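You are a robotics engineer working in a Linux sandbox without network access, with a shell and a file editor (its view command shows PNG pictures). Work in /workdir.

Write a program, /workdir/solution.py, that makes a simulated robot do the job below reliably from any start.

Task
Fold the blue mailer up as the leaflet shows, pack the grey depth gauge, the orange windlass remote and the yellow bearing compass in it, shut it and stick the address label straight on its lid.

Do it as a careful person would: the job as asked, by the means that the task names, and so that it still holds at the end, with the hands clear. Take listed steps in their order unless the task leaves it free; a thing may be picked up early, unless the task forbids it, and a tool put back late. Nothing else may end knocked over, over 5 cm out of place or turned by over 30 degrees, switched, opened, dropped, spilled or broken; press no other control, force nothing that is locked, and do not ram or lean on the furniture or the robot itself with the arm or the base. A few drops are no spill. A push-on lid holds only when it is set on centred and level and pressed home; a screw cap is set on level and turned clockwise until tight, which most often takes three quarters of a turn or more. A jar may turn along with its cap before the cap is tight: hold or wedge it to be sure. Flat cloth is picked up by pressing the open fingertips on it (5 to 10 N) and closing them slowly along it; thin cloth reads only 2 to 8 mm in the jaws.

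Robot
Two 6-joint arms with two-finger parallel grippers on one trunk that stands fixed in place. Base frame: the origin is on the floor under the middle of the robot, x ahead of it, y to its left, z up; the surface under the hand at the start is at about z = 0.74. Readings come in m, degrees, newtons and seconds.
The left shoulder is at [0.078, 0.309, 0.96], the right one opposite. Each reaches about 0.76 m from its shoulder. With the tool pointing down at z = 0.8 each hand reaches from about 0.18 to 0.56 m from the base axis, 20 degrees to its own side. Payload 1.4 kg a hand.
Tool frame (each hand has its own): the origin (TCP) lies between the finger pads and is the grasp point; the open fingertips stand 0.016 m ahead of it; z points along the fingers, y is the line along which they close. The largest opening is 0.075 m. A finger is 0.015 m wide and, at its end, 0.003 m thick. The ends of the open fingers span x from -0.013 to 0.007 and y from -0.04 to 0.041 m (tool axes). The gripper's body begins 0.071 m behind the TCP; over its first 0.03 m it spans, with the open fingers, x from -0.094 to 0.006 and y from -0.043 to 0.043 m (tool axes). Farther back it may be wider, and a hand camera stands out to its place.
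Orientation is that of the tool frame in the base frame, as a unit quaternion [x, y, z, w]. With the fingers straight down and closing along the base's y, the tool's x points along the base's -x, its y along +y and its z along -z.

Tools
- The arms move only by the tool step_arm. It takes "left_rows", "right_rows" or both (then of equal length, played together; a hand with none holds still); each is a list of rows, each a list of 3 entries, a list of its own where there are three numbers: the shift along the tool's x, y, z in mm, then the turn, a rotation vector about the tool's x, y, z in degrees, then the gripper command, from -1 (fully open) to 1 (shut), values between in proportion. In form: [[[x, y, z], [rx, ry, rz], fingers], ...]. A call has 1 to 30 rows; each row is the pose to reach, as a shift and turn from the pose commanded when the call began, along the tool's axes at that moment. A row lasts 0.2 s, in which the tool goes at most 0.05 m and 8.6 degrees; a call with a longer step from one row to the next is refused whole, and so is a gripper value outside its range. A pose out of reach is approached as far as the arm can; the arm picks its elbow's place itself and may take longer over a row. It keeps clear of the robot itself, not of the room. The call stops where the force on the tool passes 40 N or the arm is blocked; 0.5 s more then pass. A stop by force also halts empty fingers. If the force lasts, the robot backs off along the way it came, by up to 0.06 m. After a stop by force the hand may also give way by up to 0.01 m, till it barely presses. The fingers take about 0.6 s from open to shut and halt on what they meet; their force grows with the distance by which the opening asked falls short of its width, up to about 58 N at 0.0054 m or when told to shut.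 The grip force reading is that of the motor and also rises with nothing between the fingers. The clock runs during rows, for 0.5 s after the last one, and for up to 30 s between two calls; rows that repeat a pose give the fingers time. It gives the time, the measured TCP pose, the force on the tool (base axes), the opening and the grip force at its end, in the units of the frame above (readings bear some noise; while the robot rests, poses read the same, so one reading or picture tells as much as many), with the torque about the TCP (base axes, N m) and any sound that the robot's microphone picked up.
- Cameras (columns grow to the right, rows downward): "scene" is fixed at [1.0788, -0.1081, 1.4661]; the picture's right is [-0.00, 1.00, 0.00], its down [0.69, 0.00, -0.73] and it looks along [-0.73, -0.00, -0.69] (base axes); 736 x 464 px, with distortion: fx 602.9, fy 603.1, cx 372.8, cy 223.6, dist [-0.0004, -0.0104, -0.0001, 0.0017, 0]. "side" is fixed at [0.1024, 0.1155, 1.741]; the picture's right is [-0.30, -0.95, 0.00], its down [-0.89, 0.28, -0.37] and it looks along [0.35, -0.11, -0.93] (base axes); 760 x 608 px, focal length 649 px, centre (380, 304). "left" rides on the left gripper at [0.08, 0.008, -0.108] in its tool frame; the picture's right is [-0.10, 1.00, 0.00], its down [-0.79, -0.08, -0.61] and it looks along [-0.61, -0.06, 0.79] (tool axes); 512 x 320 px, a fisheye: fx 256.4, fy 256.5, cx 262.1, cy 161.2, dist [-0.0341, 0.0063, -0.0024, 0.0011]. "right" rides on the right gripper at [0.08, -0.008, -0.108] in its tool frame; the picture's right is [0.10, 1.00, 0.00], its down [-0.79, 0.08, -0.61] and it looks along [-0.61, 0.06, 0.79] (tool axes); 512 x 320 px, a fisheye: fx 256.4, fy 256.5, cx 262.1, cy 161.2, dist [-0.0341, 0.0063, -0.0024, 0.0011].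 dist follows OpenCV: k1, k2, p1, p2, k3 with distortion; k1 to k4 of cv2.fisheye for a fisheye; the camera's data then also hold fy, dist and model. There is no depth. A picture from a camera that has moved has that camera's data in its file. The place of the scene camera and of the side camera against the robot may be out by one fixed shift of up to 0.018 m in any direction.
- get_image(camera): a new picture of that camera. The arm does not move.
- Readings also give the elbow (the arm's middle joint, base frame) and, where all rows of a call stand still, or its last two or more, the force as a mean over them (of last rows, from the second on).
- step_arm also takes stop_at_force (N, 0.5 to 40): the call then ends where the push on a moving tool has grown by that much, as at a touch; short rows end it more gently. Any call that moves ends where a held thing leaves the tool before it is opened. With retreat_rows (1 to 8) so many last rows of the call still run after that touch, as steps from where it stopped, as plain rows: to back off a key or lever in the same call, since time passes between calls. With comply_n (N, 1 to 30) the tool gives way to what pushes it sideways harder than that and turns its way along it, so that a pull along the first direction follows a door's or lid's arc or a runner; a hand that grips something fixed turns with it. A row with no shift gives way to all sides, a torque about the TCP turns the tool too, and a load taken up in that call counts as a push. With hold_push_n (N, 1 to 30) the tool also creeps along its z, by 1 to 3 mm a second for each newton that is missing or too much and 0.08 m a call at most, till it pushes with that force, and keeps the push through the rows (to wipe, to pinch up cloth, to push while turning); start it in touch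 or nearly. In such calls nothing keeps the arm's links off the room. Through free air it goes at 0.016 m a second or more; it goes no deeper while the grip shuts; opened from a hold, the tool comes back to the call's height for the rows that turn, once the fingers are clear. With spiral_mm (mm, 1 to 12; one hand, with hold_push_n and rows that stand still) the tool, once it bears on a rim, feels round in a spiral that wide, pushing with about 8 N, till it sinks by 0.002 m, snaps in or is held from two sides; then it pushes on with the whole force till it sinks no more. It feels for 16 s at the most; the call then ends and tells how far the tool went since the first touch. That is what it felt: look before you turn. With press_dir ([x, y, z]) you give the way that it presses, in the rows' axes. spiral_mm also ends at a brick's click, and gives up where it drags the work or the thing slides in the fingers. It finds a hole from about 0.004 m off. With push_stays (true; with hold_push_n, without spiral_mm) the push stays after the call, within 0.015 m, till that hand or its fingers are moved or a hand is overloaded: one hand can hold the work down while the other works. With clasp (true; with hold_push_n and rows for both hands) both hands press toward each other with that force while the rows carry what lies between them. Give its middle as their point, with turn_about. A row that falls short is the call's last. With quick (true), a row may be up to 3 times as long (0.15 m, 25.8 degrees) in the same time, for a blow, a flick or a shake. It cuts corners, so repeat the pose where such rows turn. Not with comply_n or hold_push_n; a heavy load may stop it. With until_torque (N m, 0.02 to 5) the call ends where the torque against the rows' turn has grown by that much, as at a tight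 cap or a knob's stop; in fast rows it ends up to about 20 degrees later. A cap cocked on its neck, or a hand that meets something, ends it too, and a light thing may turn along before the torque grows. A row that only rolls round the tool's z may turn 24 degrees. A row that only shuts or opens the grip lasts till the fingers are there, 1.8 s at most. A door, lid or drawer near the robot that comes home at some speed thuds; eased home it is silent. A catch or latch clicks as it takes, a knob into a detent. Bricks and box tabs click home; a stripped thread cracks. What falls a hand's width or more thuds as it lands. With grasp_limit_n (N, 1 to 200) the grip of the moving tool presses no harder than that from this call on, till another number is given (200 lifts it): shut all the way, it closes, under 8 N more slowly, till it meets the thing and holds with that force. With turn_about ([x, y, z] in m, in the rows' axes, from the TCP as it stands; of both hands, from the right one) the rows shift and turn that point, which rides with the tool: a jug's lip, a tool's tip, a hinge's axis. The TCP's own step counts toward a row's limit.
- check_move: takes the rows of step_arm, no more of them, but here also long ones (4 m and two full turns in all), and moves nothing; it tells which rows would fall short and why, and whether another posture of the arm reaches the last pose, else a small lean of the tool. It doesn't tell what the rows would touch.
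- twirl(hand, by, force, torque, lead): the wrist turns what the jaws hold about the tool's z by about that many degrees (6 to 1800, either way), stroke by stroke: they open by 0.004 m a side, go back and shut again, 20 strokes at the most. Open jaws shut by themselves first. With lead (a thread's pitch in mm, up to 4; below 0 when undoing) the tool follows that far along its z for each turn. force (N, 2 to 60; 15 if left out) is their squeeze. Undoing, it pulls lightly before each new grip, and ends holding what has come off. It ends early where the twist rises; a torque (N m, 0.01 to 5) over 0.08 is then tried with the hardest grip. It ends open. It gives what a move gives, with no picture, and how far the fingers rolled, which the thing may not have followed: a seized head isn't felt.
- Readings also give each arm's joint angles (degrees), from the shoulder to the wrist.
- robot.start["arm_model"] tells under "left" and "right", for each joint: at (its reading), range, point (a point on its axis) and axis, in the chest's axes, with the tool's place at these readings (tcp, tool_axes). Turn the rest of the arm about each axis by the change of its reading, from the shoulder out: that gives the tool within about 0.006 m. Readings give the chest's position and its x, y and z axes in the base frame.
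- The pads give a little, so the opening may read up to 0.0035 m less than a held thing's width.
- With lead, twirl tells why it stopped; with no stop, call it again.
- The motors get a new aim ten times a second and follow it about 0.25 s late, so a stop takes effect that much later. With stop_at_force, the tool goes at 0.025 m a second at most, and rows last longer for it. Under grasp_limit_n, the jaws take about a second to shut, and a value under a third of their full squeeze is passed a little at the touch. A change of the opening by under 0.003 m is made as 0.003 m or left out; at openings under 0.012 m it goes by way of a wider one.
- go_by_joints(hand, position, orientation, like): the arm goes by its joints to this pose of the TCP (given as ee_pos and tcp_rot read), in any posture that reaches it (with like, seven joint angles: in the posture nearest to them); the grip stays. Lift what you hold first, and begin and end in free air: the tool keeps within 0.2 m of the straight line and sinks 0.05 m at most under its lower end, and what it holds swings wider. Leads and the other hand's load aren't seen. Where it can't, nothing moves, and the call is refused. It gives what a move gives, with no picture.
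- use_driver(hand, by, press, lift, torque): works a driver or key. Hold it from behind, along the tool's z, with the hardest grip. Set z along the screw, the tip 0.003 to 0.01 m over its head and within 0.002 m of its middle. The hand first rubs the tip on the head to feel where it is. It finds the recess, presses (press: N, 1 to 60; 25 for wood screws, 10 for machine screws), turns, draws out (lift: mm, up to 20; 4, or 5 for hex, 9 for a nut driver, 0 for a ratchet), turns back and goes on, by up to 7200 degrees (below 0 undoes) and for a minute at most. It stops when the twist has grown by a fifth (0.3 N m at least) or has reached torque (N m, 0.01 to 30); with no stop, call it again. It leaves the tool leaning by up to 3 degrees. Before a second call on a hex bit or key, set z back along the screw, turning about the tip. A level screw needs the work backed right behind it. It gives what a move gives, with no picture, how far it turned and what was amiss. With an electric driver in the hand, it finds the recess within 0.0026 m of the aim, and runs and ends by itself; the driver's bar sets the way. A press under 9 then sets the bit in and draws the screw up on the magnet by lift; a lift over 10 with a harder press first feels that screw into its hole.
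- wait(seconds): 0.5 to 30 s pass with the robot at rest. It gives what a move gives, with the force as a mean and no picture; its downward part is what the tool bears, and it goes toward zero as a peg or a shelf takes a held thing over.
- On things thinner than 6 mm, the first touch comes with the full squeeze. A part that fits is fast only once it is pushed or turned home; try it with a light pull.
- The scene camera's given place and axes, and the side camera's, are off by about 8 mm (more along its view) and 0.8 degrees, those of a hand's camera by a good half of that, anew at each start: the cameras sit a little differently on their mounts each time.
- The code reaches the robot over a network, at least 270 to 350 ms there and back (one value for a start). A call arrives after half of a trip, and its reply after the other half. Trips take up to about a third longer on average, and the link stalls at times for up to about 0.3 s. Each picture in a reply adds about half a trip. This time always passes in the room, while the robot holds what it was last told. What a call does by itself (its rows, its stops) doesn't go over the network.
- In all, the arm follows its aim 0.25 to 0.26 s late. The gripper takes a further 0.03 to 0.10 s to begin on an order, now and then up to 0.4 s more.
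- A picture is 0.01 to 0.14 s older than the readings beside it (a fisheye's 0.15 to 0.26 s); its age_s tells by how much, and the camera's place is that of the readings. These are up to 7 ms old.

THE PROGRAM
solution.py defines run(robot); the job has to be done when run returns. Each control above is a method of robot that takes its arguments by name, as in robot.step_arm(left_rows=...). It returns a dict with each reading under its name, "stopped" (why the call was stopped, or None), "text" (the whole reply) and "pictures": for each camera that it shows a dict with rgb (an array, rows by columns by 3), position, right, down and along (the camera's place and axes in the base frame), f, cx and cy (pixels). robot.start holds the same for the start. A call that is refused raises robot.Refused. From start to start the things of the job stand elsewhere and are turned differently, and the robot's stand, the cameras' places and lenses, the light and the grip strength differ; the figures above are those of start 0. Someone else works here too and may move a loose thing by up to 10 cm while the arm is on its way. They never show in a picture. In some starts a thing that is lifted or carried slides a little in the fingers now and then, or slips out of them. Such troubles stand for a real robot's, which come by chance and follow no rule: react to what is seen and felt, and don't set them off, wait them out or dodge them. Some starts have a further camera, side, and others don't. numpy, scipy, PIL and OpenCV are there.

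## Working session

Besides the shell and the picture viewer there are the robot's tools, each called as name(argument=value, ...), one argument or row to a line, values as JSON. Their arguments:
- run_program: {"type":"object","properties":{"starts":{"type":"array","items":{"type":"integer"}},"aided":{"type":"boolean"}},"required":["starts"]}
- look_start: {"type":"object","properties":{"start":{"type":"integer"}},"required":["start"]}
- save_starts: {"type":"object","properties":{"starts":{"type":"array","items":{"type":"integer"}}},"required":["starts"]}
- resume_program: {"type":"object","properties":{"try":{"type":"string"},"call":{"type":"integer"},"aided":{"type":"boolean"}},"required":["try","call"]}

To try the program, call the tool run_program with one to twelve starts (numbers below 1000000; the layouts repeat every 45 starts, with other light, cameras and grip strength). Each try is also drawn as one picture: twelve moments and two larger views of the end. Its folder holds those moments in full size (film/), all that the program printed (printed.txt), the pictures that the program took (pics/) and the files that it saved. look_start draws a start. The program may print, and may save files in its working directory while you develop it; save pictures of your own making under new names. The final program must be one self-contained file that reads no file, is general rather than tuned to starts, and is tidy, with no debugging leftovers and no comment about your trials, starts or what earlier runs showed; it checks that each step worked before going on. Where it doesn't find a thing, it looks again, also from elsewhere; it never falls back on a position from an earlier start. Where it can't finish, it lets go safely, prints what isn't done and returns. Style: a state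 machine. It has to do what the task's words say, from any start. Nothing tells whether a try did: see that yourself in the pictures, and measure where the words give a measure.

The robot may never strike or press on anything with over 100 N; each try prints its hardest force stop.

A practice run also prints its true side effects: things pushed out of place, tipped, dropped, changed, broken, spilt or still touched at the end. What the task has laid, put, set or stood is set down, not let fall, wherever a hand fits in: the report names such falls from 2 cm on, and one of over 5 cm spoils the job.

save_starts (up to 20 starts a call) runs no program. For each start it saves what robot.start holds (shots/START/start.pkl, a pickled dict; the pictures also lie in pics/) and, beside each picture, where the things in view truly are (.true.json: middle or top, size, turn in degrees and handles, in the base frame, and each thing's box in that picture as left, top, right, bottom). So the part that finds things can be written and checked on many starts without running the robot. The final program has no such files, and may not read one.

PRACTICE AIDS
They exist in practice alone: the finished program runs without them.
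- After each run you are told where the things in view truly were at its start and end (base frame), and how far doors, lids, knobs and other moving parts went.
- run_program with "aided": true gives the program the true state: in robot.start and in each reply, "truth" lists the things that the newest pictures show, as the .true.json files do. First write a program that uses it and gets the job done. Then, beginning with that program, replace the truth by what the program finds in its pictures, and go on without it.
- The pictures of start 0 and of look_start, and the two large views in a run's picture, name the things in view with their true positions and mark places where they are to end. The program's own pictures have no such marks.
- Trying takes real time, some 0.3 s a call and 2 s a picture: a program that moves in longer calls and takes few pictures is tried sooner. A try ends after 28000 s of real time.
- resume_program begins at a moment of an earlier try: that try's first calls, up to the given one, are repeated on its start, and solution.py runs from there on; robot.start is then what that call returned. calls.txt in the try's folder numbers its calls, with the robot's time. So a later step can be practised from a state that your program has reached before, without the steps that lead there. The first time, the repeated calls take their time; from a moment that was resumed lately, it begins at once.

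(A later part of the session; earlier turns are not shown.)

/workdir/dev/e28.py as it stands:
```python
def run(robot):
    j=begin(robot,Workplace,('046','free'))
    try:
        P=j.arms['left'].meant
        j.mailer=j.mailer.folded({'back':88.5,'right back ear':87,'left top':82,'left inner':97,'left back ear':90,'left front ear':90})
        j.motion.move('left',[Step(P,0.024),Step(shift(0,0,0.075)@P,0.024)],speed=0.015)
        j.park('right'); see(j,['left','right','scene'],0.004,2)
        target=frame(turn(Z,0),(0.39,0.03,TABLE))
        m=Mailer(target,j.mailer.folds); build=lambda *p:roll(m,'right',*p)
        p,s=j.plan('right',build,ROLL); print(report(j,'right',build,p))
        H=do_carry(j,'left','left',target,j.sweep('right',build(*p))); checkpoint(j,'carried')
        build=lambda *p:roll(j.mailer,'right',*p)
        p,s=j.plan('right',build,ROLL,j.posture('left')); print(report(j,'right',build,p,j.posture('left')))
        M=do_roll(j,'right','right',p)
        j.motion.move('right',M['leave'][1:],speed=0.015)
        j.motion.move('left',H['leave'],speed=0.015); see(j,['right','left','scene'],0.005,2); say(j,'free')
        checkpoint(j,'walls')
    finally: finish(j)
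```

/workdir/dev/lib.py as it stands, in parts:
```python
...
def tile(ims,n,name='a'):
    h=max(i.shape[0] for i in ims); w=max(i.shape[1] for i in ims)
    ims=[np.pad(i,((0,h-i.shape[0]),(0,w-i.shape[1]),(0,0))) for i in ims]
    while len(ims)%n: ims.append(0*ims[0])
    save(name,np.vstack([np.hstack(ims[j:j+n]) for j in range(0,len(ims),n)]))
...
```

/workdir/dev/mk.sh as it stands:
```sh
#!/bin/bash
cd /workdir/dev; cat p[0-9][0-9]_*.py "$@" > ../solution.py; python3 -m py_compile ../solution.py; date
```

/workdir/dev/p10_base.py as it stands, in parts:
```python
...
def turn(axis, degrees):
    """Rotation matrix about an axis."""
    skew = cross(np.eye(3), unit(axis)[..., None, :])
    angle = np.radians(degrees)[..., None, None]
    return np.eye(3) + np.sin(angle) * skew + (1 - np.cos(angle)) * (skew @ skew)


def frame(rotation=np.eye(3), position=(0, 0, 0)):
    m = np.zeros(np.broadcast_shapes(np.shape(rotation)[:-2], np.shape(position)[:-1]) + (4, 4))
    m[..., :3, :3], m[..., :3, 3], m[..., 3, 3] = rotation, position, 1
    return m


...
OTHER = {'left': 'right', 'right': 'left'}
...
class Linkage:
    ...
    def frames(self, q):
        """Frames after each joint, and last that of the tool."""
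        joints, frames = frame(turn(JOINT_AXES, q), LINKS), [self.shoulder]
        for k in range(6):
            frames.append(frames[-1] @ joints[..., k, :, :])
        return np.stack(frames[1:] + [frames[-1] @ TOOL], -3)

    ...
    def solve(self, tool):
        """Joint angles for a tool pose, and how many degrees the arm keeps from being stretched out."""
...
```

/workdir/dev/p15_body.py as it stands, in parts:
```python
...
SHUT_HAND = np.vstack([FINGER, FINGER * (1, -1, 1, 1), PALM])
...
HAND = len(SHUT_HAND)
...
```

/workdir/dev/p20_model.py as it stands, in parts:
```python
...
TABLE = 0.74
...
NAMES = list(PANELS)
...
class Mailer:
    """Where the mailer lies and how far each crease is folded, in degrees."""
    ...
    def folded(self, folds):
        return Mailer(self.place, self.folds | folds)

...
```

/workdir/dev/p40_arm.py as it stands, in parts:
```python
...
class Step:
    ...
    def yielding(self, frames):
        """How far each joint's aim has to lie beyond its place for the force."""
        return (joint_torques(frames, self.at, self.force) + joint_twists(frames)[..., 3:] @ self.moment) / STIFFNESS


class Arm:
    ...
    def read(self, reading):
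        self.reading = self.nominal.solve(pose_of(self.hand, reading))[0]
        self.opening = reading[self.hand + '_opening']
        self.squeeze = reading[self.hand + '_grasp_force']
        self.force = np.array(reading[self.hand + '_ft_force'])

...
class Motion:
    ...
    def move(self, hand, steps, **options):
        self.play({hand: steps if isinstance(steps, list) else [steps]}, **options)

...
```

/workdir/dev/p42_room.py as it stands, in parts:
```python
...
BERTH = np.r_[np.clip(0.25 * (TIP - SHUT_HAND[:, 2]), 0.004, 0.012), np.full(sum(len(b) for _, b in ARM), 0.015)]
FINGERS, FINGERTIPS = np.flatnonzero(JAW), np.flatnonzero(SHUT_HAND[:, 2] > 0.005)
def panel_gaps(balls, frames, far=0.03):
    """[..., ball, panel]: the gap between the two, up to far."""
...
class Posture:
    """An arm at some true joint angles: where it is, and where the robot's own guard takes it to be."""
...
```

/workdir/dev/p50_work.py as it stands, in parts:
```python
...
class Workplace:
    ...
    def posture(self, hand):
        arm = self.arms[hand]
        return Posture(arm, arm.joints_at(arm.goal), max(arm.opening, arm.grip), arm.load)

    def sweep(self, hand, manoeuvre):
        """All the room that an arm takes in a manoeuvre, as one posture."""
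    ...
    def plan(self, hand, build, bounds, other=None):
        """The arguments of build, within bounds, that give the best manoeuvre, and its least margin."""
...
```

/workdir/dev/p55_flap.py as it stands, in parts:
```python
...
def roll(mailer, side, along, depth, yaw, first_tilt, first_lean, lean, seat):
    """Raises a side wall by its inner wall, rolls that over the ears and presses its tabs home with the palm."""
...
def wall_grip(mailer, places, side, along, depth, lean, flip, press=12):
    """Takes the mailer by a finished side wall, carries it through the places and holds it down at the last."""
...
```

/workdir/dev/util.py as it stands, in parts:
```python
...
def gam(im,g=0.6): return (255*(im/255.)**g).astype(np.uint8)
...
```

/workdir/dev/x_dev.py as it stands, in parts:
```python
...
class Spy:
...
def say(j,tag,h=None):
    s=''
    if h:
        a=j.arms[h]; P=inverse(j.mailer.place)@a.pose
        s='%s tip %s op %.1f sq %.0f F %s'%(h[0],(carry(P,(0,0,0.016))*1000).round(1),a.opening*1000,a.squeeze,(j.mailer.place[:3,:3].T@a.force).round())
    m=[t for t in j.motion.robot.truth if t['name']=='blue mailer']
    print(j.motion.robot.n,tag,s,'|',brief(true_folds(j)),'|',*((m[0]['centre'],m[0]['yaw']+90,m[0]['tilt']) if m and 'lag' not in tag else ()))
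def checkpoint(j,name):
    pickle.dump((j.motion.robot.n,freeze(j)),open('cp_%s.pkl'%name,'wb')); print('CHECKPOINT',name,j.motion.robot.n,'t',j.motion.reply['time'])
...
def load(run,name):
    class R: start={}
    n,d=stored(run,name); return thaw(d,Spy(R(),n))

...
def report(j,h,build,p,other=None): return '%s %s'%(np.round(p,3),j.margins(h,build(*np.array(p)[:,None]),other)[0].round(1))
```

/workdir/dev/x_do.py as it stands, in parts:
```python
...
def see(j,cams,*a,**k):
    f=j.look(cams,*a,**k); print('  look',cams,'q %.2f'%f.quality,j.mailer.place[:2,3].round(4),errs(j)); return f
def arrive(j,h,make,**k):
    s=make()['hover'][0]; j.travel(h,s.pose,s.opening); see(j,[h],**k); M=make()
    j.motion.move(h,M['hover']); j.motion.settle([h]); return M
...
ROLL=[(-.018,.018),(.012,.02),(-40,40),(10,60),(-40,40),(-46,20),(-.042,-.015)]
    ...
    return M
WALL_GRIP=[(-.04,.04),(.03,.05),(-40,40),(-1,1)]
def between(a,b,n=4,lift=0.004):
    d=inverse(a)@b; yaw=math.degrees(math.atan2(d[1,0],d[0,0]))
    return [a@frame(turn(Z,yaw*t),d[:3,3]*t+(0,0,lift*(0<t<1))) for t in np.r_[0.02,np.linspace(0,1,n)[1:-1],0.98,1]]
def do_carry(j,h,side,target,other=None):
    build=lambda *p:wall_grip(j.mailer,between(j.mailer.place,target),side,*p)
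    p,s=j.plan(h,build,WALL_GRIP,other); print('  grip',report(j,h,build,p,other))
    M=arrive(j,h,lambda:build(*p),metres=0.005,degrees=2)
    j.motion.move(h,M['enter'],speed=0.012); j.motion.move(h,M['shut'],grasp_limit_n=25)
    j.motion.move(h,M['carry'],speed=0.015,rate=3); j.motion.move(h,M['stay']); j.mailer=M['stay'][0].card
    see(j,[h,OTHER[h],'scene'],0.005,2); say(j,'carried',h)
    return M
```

resume_program(
  try="046_start14",
  call=332,
  aided=true,
)

```text
start 14: the program crashed; ended at 775 s after 5 calls; force stops 0; side effects: none; picture: runs/047_start14/film.png
truly, at the start (base frame, m): blue mailer middle [0.394, -0.033, 0.741], turned -76.0 degrees; grey depth gauge middle [0.628, 0.269, 0.758], turned -97.0 degrees; blue mailer inside top [0.397, -0.032, 0.743], turned -76.0 degrees; orange windlass remote middle [0.538, 0.275, 0.758], turned -90.0 degrees; yellow bearing compass middle [0.454, 0.281, 0.758], turned -94.0 degrees; address label middle [0.533, -0.335, 0.815], turned -53.0 degrees; blue mailer front wall middle [0.302, -0.057, 0.741], turned to 0.0 degrees (shut 90.0, open 0.0); blue mailer right front ear middle [0.334, -0.18, 0.741], turned to -0.0 degrees (shut 90.0, open 0.0); blue mailer right outer wall middle [0.427, -0.166, 0.741], turned to 0.0 degrees (shut 90.0, open 0.0); blue mailer right wall top middle [0.436, -0.202, 0.741], turned to 0.0 degrees (shut 90.0, open 0.0); blue mailer right inner wall middle [0.445, -0.237, 0.741], turned to 0.0 degrees (shut 90.0, open 0.0); blue mailer left front ear middle [0.271, 0.067, 0.741], turned to -0.0 degrees (shut 90.0, open 0.0); blue mailer right back ear middle [0.516, -0.134, 0.741], turned to 0.0 degrees (shut 90.0, open 0.0); blue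 mailer back wall middle [0.486, -0.01, 0.741], turned to -0.0 degrees (shut 90.0, open 0.0); blue mailer left outer wall middle [0.36, 0.099, 0.741], turned to 0.0 degrees (shut 90.0, open 0.0); blue mailer left wall top middle [0.351, 0.135, 0.741], turned to 0.0 degrees (shut 90.0, open 0.0)
truly, at the end (base frame, m): blue mailer middle [0.417, -0.029, 0.741], turned -77.0 degrees; grey depth gauge middle [0.628, 0.269, 0.758], turned -97.0 degrees; blue mailer inside top [0.421, -0.028, 0.743], turned -77.0 degrees; orange windlass remote middle [0.538, 0.275, 0.758], turned -90.0 degrees; yellow bearing compass middle [0.454, 0.281, 0.758], turned -94.0 degrees; address label middle [0.533, -0.335, 0.815], turned -53.0 degrees; blue mailer left wall top middle [0.394, 0.069, 0.809], turned to 80.5 degrees (shut 90.0, open 0.0); blue mailer left inner wall middle [0.394, 0.065, 0.777], turned to 98.8 degrees (shut 90.0, open 0.0); blue mailer left outer wall middle [0.393, 0.072, 0.775], turned to 89.6 degrees (shut 90.0, open 0.0); blue mailer left lid wing middle [0.454, 0.1, 0.869], turned to -1.4 degrees (shut 90.0, open 0.0); blue mailer left front ear middle [0.36, 0.06, 0.775], turned to 89.5 degrees (shut 90.0, open 0.0); blue mailer lid middle [0.48, -0.014, 0.868], turned to -0.6 degrees (shut 90.0, open 0.0); blue mailer back wall middle [0.477, -0.015, 0.775], turned to 88.5 degrees (shut 90.0, open 0.0); blue mailer front wall middle [0.356, -0.043, 0.775], turned to 88.0 degrees (shut 90.0, open 0.0); blue mailer tuck flap middle [0.484, -0.013, 0.958], turned to 0.0 degrees (shut 90.0, open 0.0); blue mailer right back ear middle [0.474, -0.12, 0.774], turned to 86.9 degrees (shut 90.0, open 0.0)
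truly, parts that move: blue mailer front wall turns from 90 (shut) to 0 (open) degrees: 0 at the start, 0 to 88 on the way, 88 at the end; blue mailer right front ear turns from 90 (shut) to 0 (open) degrees: -0 at the start, -0 to 87.2 on the way, 87.1 at the end; blue mailer right outer wall turns from 90 (shut) to 0 (open) degrees: 0 at the start, 0 to 0.6 on the way, 0.6 at the end; blue mailer right wall top turns from 90 (shut) to 0 (open) degrees: 0 at the start, -0.7 to 0 on the way, -0.7 at the end; blue mailer right inner wall turns from 90 (shut) to 0 (open) degrees: 0 at the start, 0 to 0 on the way, 0 at the end; blue mailer left front ear turns from 90 (shut) to 0 (open) degrees: -0 at the start, -0 to 90.2 on the way, 89.5 at the end; blue mailer right back ear turns from 90 (shut) to 0 (open) degrees: 0 at the start, 0 to 91 on the way, 86.9 at the end; blue mailer back wall turns from 90 (shut) to 0 (open) degrees: -0 at the start, -0 to 91.4 on the way, 88.5 at the end
  look ['left', 'right', 'scene'] q 0.70 [ 0.405 -0.028] left inner 97/99 left wing 0/-1
[ -0.011   0.012  -2.572  36.639 -14.752 -24.414  -0.042] [4.2 2.  2.  1.6 1.7 0.2 1.3]
  grip [ 0.029  0.031 10.03  -0.235] [ 1.4  2.   0.3  2.   2.  -0.7  2.1]
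Traceback (most recent call last):
  File "solution.py", line 1573, in run
    H=do_carry(j,'left','left',target,j.sweep('right',build(*p))); checkpoint(j,'carried')
  File "solution.py", line 1558, in do_carry
    M=arrive(j,h,lambda:build(*p),metres=0.005,degrees=2)
  File "solution.py", line 1457, in arrive
    s=make()['hover'][0]; j.travel(h,s.pose,s.opening); see(j,[h],**k); M=make()
                          ~~~~~~~~^^^^^^^^^^^^^^^^^^^^
  File "solution.py", line 1070, in travel
    raise Setback(f'no free way for the {hand} hand')
<run_path>.Setback: no free way for the left hand
```

```bash
cd /workdir/dev && cat >> x_do.py <<'E'
def worst(j,h,M,n=3):
    a=j.arms[h]; R=[]
    for part,steps in M.parts.items():
        for k,s in enumerate(steps):
            if s.card is None: continue
            q=a.true.solve(s.pose)[0]; P=Posture(a,q[None],np.array([s.opening]),s.yielding(a.true.frames(q))[None]); g=panel_gaps(P.balls,s.card.frames())[0]
            if s.touch:
                g[FINGERTIPS]=1
                for nm in s.touch: g[FINGERS,NAMES.index(nm)]=1
            r=g/BERTH[:,None]; b,p=np.unravel_index(r.argmin(),r.shape)
            R.append((round(float(r.min()),2),part,k,NAMES[p],int(b),(SHUT_HAND[b]*1000).round().tolist() if b<HAND else 'arm',q.round().tolist()))
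    for r in sorted(R)[:n]: print('   ',*r)
E
cat > t3.py <<'E'
from lib import *
exec(open('x_do.py').read())
j=load('046','free')
j.mailer=j.mailer.folded({'back':88.5,'right back ear':87,'left top':82,'left inner':97,'left back ear':90,'left front ear':90})
target=frame(turn(Z,0),(0.39,0.03,TABLE))
m=Mailer(target,j.mailer.folds); build=lambda *p:roll(m,'right',*p)
p,s=j.plan('right',build,ROLL); print(report(j,'right',build,p)); worst(j,'right',build(*p)); sw=j.sweep('right',build(*p))
for other in(None,sw):
  build=lambda *p:wall_grip(j.mailer,between(j.mailer.place,target),'left',*p)
  p,s=j.plan('left',build,[(-.045,.04),(.02,.05),(-50,50),(-1,1)],other); print(report(j,'left',build,p,other)); worst(j,'left',build(*p))
E
python3 t3.py
```

```text
[ -0.008   0.012   0.185  41.041 -16.78  -25.761  -0.025] [4.  2.  2.  1.6 1.6 0.2 1.5]
    0.23 seat 2 right top 68 [-6.0, 0.0, -83.0, 14.0] [43.0, 36.0, 31.0, -10.0, -33.0, 29.0]
    0.43 down 3 right front ear 36 [4.0, -3.0, -7.0, 3.0] [38.0, 29.0, 26.0, 13.0, -12.0, 37.0]
    0.43 lean 0 right back ear 43 [0.0, -7.0, -30.0, 7.0] [41.0, 32.0, 35.0, -13.0, -27.0, 32.0]
[ -0.034   0.02  -16.979  -0.941] [4.8 2.  2.  2.  2.  1.6 1.6]
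    1.59 carry 4 tuck 92 arm [-32.0, 21.0, 30.0, 25.0, 9.0, -31.0]
    1.59 leave 0 tuck 92 arm [-32.0, 21.0, 30.0, 25.0, 9.0, -31.0]
    1.59 leave 1 tuck 92 arm [-32.0, 21.0, 30.0, 25.0, 9.0, -31.0]
[ 0.027  0.021 10.24  -0.438] [ 1.4  2.   0.4  2.   2.  -0.7  2.3]
    -0.69 hover 0 lid 49 [-32.0, -10.0, -44.0, 10.0] [-27.0, 54.0, -30.0, 76.0, -7.0, -40.0]
    -0.69 leave 3 lid 49 [-32.0, -10.0, -44.0, 10.0] [-22.0, 53.0, -29.0, 77.0, -4.0, -22.0]
    -0.68 carry 0 left wing 70 [-44.0, 0.0, -105.0, 32.0] [-27.0, 56.0, -26.0, 69.0, -7.0, -40.0]
```

```bash
cd /workdir/dev && python3 - <<'E'
s=open('x_do.py').read()
s=s.replace("WALL_GRIP=[(-.04,.04),(.03,.05),(-40,40),(-1,1)]","WALL_GRIP=[(-.042,.03),(.022,.045),(-46,46),(-1,1)]")
a=s.index("def do_carry"); b=s.index("def worst")
s=s[:a]+'''def do_carry(j,h,side,target):
    build=lambda *p:wall_grip(j.mailer,between(j.mailer.place,target),side,*p)
    p,s=j.plan(h,build,WALL_GRIP,j.posture(OTHER[h])); print('  grip',report(j,h,build,p))
    M=arrive(j,h,lambda:build(*p),metres=0.005,degrees=2)
    j.motion.move(h,M['enter'],speed=0.012); j.motion.move(h,M['shut'],grasp_limit_n=25)
    j.motion.move(h,M['carry'],speed=0.015,rate=3); j.motion.move(h,M['leave'],speed=0.015); j.mailer=M['stay'][0].card
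    see(j,[h,OTHER[h],'scene'],0.005,2); say(j,'carried',h)
def do_hold(j,h,side,other):
    build=lambda *p:wall_grip(j.mailer,[j.mailer.place],side,*p)
    p,s=j.plan(h,build,WALL_GRIP,other); print('  hold',report(j,h,build,p,other))
    M=arrive(j,h,lambda:build(*p))
    j.motion.move(h,M['enter'],speed=0.012); j.motion.move(h,M['shut'],grasp_limit_n=25); j.motion.move(h,M['stay'])
    return M
'''+s[b:]
open('x_do.py','w').write(s)
s=open('e28.py').read()
a=s.index("        m=Mailer(target"); b=s.index("        build=lambda *p:roll(j.mailer")
s=s[:a]+'''        do_carry(j,'left','left',target); checkpoint(j,'carried')
        build=lambda *p:roll(j.mailer,'right',*p)
        p,s=j.plan('right',build,ROLL); H=do_hold(j,'left','left',j.sweep('right',build(*p)))
'''+s[b:]
open('e28.py','w').write(s)
E
./mk.sh x_dev.py x_do.py e28.py
```

```text
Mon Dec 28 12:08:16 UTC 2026
```

resume_program(
  try="046_start14",
  call=332,
  aided=true,
)

```text
start 14: the program crashed; ended at 914 s after 84 calls; force stops 0; side effects: ml box is still touched; ml box right back ear is still touched; ml box left side is still touched; ml box left inner is still touched; picture: runs/048_start14/film.png
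truly, at the start (base frame, m): blue mailer middle [0.394, -0.033, 0.741], turned -76.0 degrees; grey depth gauge middle [0.628, 0.269, 0.758], turned -97.0 degrees; blue mailer inside top [0.397, -0.032, 0.743], turned -76.0 degrees; orange windlass remote middle [0.538, 0.275, 0.758], turned -90.0 degrees; yellow bearing compass middle [0.454, 0.281, 0.758], turned -94.0 degrees; address label middle [0.533, -0.335, 0.815], turned -53.0 degrees; blue mailer front wall middle [0.302, -0.057, 0.741], turned to 0.0 degrees (shut 90.0, open 0.0); blue mailer right front ear middle [0.334, -0.18, 0.741], turned to -0.0 degrees (shut 90.0, open 0.0); blue mailer right outer wall middle [0.427, -0.166, 0.741], turned to 0.0 degrees (shut 90.0, open 0.0); blue mailer right wall top middle [0.436, -0.202, 0.741], turned to 0.0 degrees (shut 90.0, open 0.0); blue mailer right inner wall middle [0.445, -0.237, 0.741], turned to 0.0 degrees (shut 90.0, open 0.0); blue mailer left front ear middle [0.271, 0.067, 0.741], turned to -0.0 degrees (shut 90.0, open 0.0); blue mailer right back ear middle [0.516, -0.134, 0.741], turned to 0.0 degrees (shut 90.0, open 0.0); blue mailer back wall middle [0.486, -0.01, 0.741], turned to -0.0 degrees (shut 90.0, open 0.0); blue mailer left outer wall middle [0.36, 0.099, 0.741], turned to 0.0 degrees (shut 90.0, open 0.0); blue mailer left wall top middle [0.351, 0.135, 0.741], turned to 0.0 degrees (shut 90.0, open 0.0)
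truly, at the end (base frame, m): blue mailer middle [0.406, 0.027, 0.742], turned -89.0 degrees; grey depth gauge middle [0.628, 0.269, 0.758], turned -97.0 degrees; blue mailer inside top [0.41, 0.027, 0.743], turned -89.0 degrees; orange windlass remote middle [0.538, 0.275, 0.758], turned -90.0 degrees; yellow bearing compass middle [0.454, 0.281, 0.758], turned -94.0 degrees; address label middle [0.533, -0.335, 0.815], turned -53.0 degrees; blue mailer right back ear middle [0.443, -0.074, 0.775], turned to 87.6 degrees (shut 90.0, open 0.0); blue mailer left front ear middle [0.371, 0.127, 0.774], turned to 89.6 degrees (shut 90.0, open 0.0); blue mailer left wall top middle [0.405, 0.127, 0.809], turned to 78.4 degrees (shut 90.0, open 0.0); blue mailer right outer wall middle [0.408, -0.11, 0.742], turned to 0.1 degrees (shut 90.0, open 0.0); blue mailer left inner wall middle [0.405, 0.124, 0.777], turned to 101.8 degrees (shut 90.0, open 0.0); blue mailer left outer wall middle [0.405, 0.13, 0.775], turned to 89.7 degrees (shut 90.0, open 0.0); blue mailer right front ear middle [0.373, -0.075, 0.774], turned to 87.0 degrees (shut 90.0, open 0.0); blue mailer right wall top middle [0.408, -0.147, 0.742], turned to -0.7 degrees (shut 90.0, open 0.0); blue mailer left back ear middle [0.441, 0.128, 0.775], turned to 89.6 degrees (shut 90.0, open 0.0); blue mailer front wall middle [0.344, 0.026, 0.775], turned to 89.2 degrees (shut 90.0, open 0.0)
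truly, parts that move: blue mailer front wall turns from 90 (shut) to 0 (open) degrees: 0 at the start, 0 to 89.2 on the way, 89.2 at the end; blue mailer right front ear turns from 90 (shut) to 0 (open) degrees: -0 at the start, -0 to 87.4 on the way, 87 at the end; blue mailer right outer wall turns from 90 (shut) to 0 (open) degrees: 0 at the start, 0 to 0.6 on the way, 0.1 at the end; blue mailer right wall top turns from 90 (shut) to 0 (open) degrees: 0 at the start, -0.7 to 0 on the way, -0.7 at the end; blue mailer right inner wall turns from 90 (shut) to 0 (open) degrees: 0 at the start, 0 to 13.5 on the way, 13.5 at the end; blue mailer left front ear turns from 90 (shut) to 0 (open) degrees: -0 at the start, -0 to 89.9 on the way, 89.6 at the end; blue mailer right back ear turns from 90 (shut) to 0 (open) degrees: 0 at the start, 0 to 87.6 on the way, 87.6 at the end; blue mailer back wall turns from 90 (shut) to 0 (open) degrees: -0 at the start, -0 to 88.5 on the way, 88.5 at the end
1.26 r tip [  74.8 -101.2   55.8] op 20.5 sq 0 F [-9. -0. 18.] | LfrontE=90 RbackE=87 Ltop=79 Linner=102 Louter=90 LbackE=90 RfrontE=87 front=88 |
396 rock [] lag 12.7 boost 1.01 r tip [  50.9 -111.9   16. ] op 16.0 sq 1 F [-0.  2.  1.] | RbackE=76 LfrontE=90 Ltop=78 Linner=102 Louter=90 RfrontE=87 LbackE=90 front=88 |
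398 rock [] lag 10.0 boost 0.94 r tip [  46.7 -113.2    7.6] op 16.0 sq 3 F [-1.  2.  3.] | RbackE=80 LfrontE=90 Ltop=78 Linner=102 Louter=90 RfrontE=87 LbackE=90 Rinner=14 |
400 rock [] lag 17.1 boost 0.93 r tip [  48.2 -118.1    6. ] op 21.3 sq 2 F [2. 1. 4.] | RbackE=68 LfrontE=90 Ltop=78 Linner=102 Louter=90 RfrontE=76 LbackE=90 Rinner=14 |
402 rock [] lag 13.6 boost 0.94 r tip [  47.3 -113.4    6. ] op 14.8 sq 2 F [0. 2. 4.] | RbackE=77 LfrontE=90 Ltop=78 Linner=102 Louter=90 RfrontE=84 LbackE=90 Rinner=14 |
404 rock [] lag 11.5 boost 0.93 r tip [  47.2 -112.3    6.5] op 14.8 sq 4 F [-1.  3.  3.] | RbackE=84 LfrontE=90 Ltop=78 Linner=102 Louter=90 RfrontE=87 LbackE=90 front=89 |
406 rock [] lag 17.7 boost 0.93 r tip [  48.3 -118.8    5.9] op 21.3 sq 1 F [1. 2. 4.] | RbackE=69 LfrontE=90 Ltop=78 Linner=102 Louter=90 RfrontE=77 LbackE=90 Rinner=14 |
408 rock [] lag 14.4 boost 0.94 r tip [  46.  -115.5    5.7] op 14.4 sq 2 F [-0.  2.  2.] | RbackE=77 LfrontE=90 Ltop=78 Linner=102 Louter=90 RfrontE=84 LbackE=90 Rinner=14 |
410 rock [] lag 11.2 boost 0.93 r tip [  45.8 -113.2    6.8] op 15.2 sq 7 F [-3.  1.  4.] | RbackE=86 LfrontE=90 Ltop=78 Linner=102 Louter=90 RfrontE=87 LbackE=90 front=89 |
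412 rock [] lag 15.8 boost 0.93 r tip [  47.2 -117.     6. ] op 21.3 sq 1 F [-0.  2.  3.] | RbackE=79 LfrontE=90 Ltop=78 Linner=102 Louter=90 RfrontE=81 LbackE=90 Rinner=14 |
414 rock [] lag 14.6 boost 0.93 r tip [  46.8 -114.9    5.4] op 14.4 sq 4 F [1. 2. 4.] | RbackE=78 LfrontE=90 Ltop=78 Linner=102 Louter=90 RfrontE=85 LbackE=90 Rinner=14 |
416 rock [] lag 12.1 boost 0.92 r tip [  46.4 -112.6    6.1] op 14.8 sq 7 F [-2.  2.  4.] | RbackE=88 LfrontE=90 Ltop=78 Linner=102 Louter=90 RfrontE=87 LbackE=90 front=89 |
Traceback (most recent call last):
  File "solution.py", line 1593, in run
    M=do_roll(j,'right','right',p)
  File "solution.py", line 1548, in do_roll
    assert j.motion.clicks>c
           ^^^^^^^^^^^^^^^^^
AssertionError
```

```bash
cd /workdir/dev && head -22 ../runs/048*/printed.txt | cut -c1-200; cat mont.py; python3 - <<'E'
from lib import *
L=pickle.load(open(glob.glob('../runs/048*/log.pkl')[0],'rb'))
print([(l['n'],l['cam']) for l in L[:22]])
sel=[l for l in L if l['n']>350][:7]
tile([gam(cv2.resize(l['pic']['rgb'],(512,320)) if l['cam']!='scene' else cv2.resize(l['pic']['rgb'][60:300,150:534],(512,320)),0.75) for l in sel[:6]],3)
E
```

```text
  look ['left', 'right', 'scene'] q 0.70 [ 0.405 -0.028] left inner 97/99 left wing 0/-1
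  grip [ -0.034   0.022 -16.01   -0.613] [4.8 2.  2.  2.  2.  1.6 1.6]
  look ['left'] q 0.60 [ 0.403 -0.03 ] left inner 97/99 left wing 0/-1
  look ['left', 'right', 'scene'] q 0.60 [0.388 0.029] left top 82/79 left inner 97/100
348 carried l tip [-33.2 101.   89.5] op 30.0 sq 0 F [-1.  0. -0.] | Ltop=79 LfrontE=90 Linner=100 Louter=90 LbackE=90 front=88 back=88 | [0.401, 0.029, 0.741] 0.0 0
CHECKPOINT carried 348 t 793.1
  hold [ -0.034   0.022 -15.277  -0.396] [5.3 2.  1.5 2.  2.  1.4 1.6]
  look ['left'] q 0.53 [0.388 0.028] left top 82/79 left inner 97/100
[ -0.014   0.012   1.94   39.063 -15.349 -24.826  -0.026] [3.9 2.  2.  2.  1.6 0.2 1.4]
  look ['right'] q 0.71 [0.39  0.032] left top 82/79 left inner 97/102
372 lift [Router=64 Rtop=8 Rinner=30] lag 44.6 boost 1.90 r tip [  15.3 -132.9  145.3] op 0.0 sq 44 F [1. 1. 1.] | LfrontE=90 Ltop=79 Linner=102 Louter=90 LbackE=90 front=88 RbackE=87 RfrontE=87 |
376 stand [Router=90 Rtop=10 Rinner=48] lag 44.3 boost 2.20 r tip [  23.8 -107.9  117.7] op 74.9 sq 0 F [1. 0. 1.] | LfrontE=90 Ltop=79 Linner=102 Louter=90 LbackE=90 RbackE=87 front=88 RfrontE=87 |
380 over [Router=90 Rtop=10 Rinner=88] lag 40.4 boost 2.06 r tip [ 23.8 -91.2  91. ] op 46.0 sq 0 F [-0. -0. -0.] | LfrontE=90 Ltop=79 Linner=102 Louter=90 RbackE=87 LbackE=90 RfrontE=87 front=88 |
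383 down [Router=90 Rtop=42 Rinner=122] lag 51.7 boost 2.20 r tip [ 29.2 -97.   76.2] op 19.0 sq 0 F [-1. -1.  1.] | LfrontE=90 Ltop=79 Linner=102 Louter=90 RbackE=87 RfrontE=87 LbackE=90 front=88 |
386 lean [] lag 48.2 boost 1.00 r tip [  71.1 -104.1   63.6] op 16.0 sq 0 F [-3. -1.  1.] | LfrontE=90 RbackE=87 Ltop=79 Linner=102 Louter=90 LbackE=90 RfrontE=87 front=88 |
CHECKPOINT leanright 386 t 879.2
388 seat [] lag 54.8 boost 2.20 r tip [  74.7 -103.1   62.5] op 16.0 sq 0 F [-6. -2.  6.] | LfrontE=90 RbackE=87 Ltop=79 Linner=102 Louter=90 LbackE=90 RfrontE=87 front=88 |
390 seat [] lag 55.4 boost 1.56 r tip [  75.3 -101.5   59.8] op 16.0 sq 0 F [-8. -1. 12.] | LfrontE=90 RbackE=87 Ltop=79 Linner=102 Louter=90 LbackE=90 RfrontE=87 front=88 |
392 seat [Router=90 Rtop=90 Rinner=90] lag 53.5 boost 1.32 r tip [  74.3 -100.7   57.9] op 15.6 sq 0 F [-8. -1. 17.] | LfrontE=90 RbackE=87 Ltop=79 Linner=102 Louter=90 LbackE=90 RfrontE=87 front=88 |
394 rock [] lag 51.9 boost 1.26 r tip [  74.8 -101.2   55.8] op 20.5 sq 0 F [-9. -0. 18.] | LfrontE=90 RbackE=87 Ltop=79 Linner=102 Louter=90 LbackE=90 RfrontE=87 front=88 |
396 rock [] lag 12.7 boost 1.01 r tip [  50.9 -111.9   16. ] op 16.0 sq 1 F [-0.  2.  1.] | RbackE=76 LfrontE=90 Ltop=78 Linner=102 Louter=90 RfrontE=87 LbackE=90 front=88 |
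398 rock [] lag 10.0 boost 0.94 r tip [  46.7 -113.2    7.6] op 16.0 sq 3 F [-1.  2.  3.] | RbackE=80 LfrontE=90 Ltop=78 Linner=102 Louter=90 RfrontE=87 LbackE=90 Rinner=14 |
from util import *
import sys
d=sorted(glob.glob('../runs/%s*'%(sys.argv[3] if len(sys.argv)>3 else '')))[-1]
L=pickle.load(open(d+'/log.pkl','rb'))
L=[l for l in L if sys.argv[1]=='all' or l['cam'] in sys.argv[1].split(',')]
sel=eval('L['+sys.argv[2]+']') if ':' in sys.argv[2] else [L[int(i)] for i in sys.argv[2].split(',')]
ims=[]
for l in sel:
    im=l['pic']['rgb']
    if l['cam'] in('scene','side'):
        p=proj(l['pic'],np.array([0.39,-0.04,0.8])); x=int(np.clip(p[0]-200,0,im.shape[1]-400)); y=int(np.clip(p[1]-125,0,im.shape[0]-250)); im=im[y:y+250,x:x+400]
    im=cv2.resize(im,(512,320),interpolation=cv2.INTER_CUBIC); cv2.putText(im,'%s %s'%(l['n'],l['cam']),(5,20),0,0.6,(0,255,0),2); ims.append(im)
n=3 if len(ims)>4 else 2
while len(ims)%n: ims.append(0*ims[0])
save('a',gam(np.vstack([np.hstack(ims[j:j+n]) for j in range(0,len(ims),n)]),0.7))
[(335, 'left'), (336, 'right'), (337, 'scene'), (340, 'left'), (346, 'left'), (347, 'right'), (348, 'scene'), (352, 'left'), (364, 'right'), (372, 'scene'), (376, 'scene'), (380, 'scene'), (383, 'scene'), (386, 'scene'), (388, 'scene'), (390, 'scene'), (392, 'scene'), (394, 'scene'), (396, 'scene'), (398, 'scene'), (400, 'scene'), (402, 'scene')]
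```

View /workdir/v/a.png

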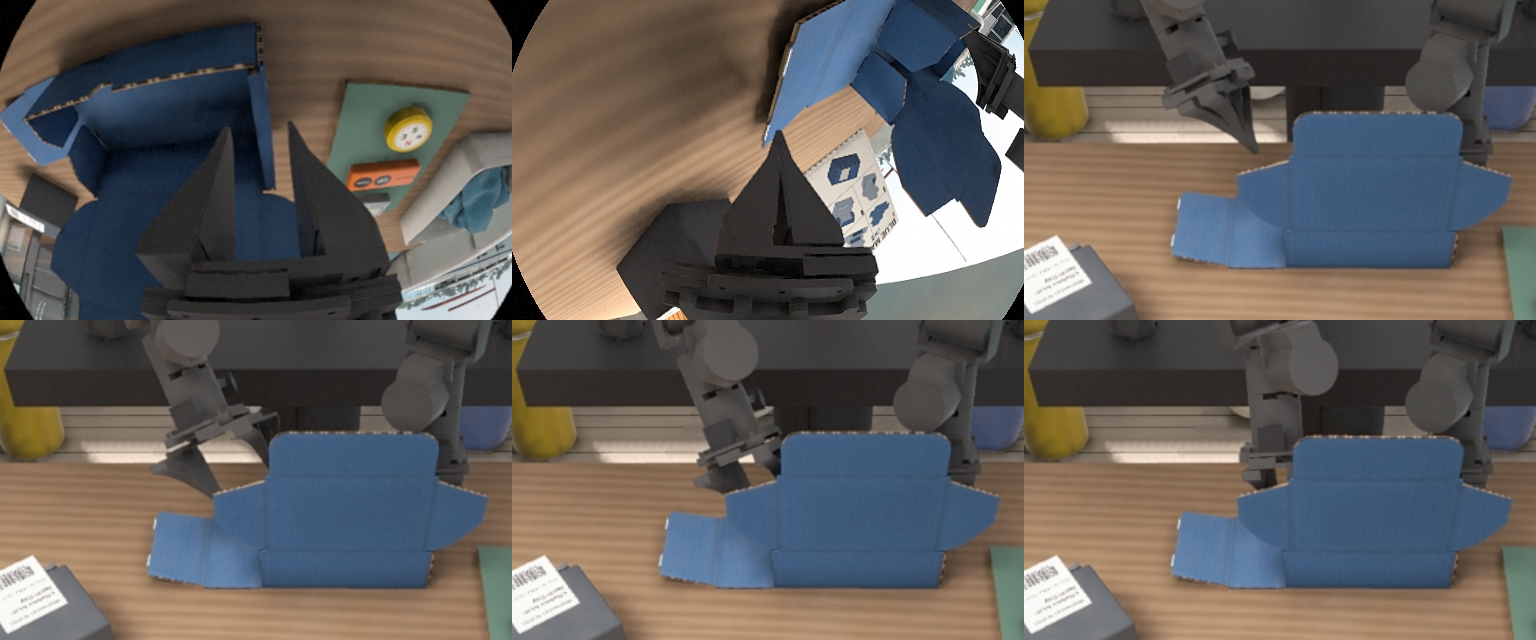

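```bash
cd /workdir; ls dev; wc -l dev/p*.py dev/x_*.py; ls runs | tail -5
```

```text
e11.py
e12.py
e13.py
e14.py
e15.py
e16.py
e17.py
e18.py
e19.py
e20.py
e21.py
e22.py
e23.py
e24.py
e25.py
e26.py
e27.py
e28.py
last.py
lay.py
lib.py
mk.sh
mont.py
old
p10_base.py
p15_body.py
p20_model.py
p25_view.py
p30_fit.py
p40_arm.py
p42_room.py
p45_eyes.py
p50_work.py
p55_flap.py
pr.sh
t1.py
t2.py
t3.py
t4.py
t5.py
t6.py
t_cal.py
util.py
x_dev.py
x_do.py
zoom.py
  180 dev/p10_base.py
   57 dev/p15_body.py
   68 dev/p20_model.py
   69 dev/p25_view.py
  169 dev/p30_fit.py
  187 dev/p40_arm.py
  119 dev/p42_room.py
  138 dev/p45_eyes.py
  160 dev/p50_work.py
  233 dev/p55_flap.py
   67 dev/x_dev.py
  132 dev/x_do.py
 1579 total
044_start14
045_start14
046_start14
047_start14
048_start14
```

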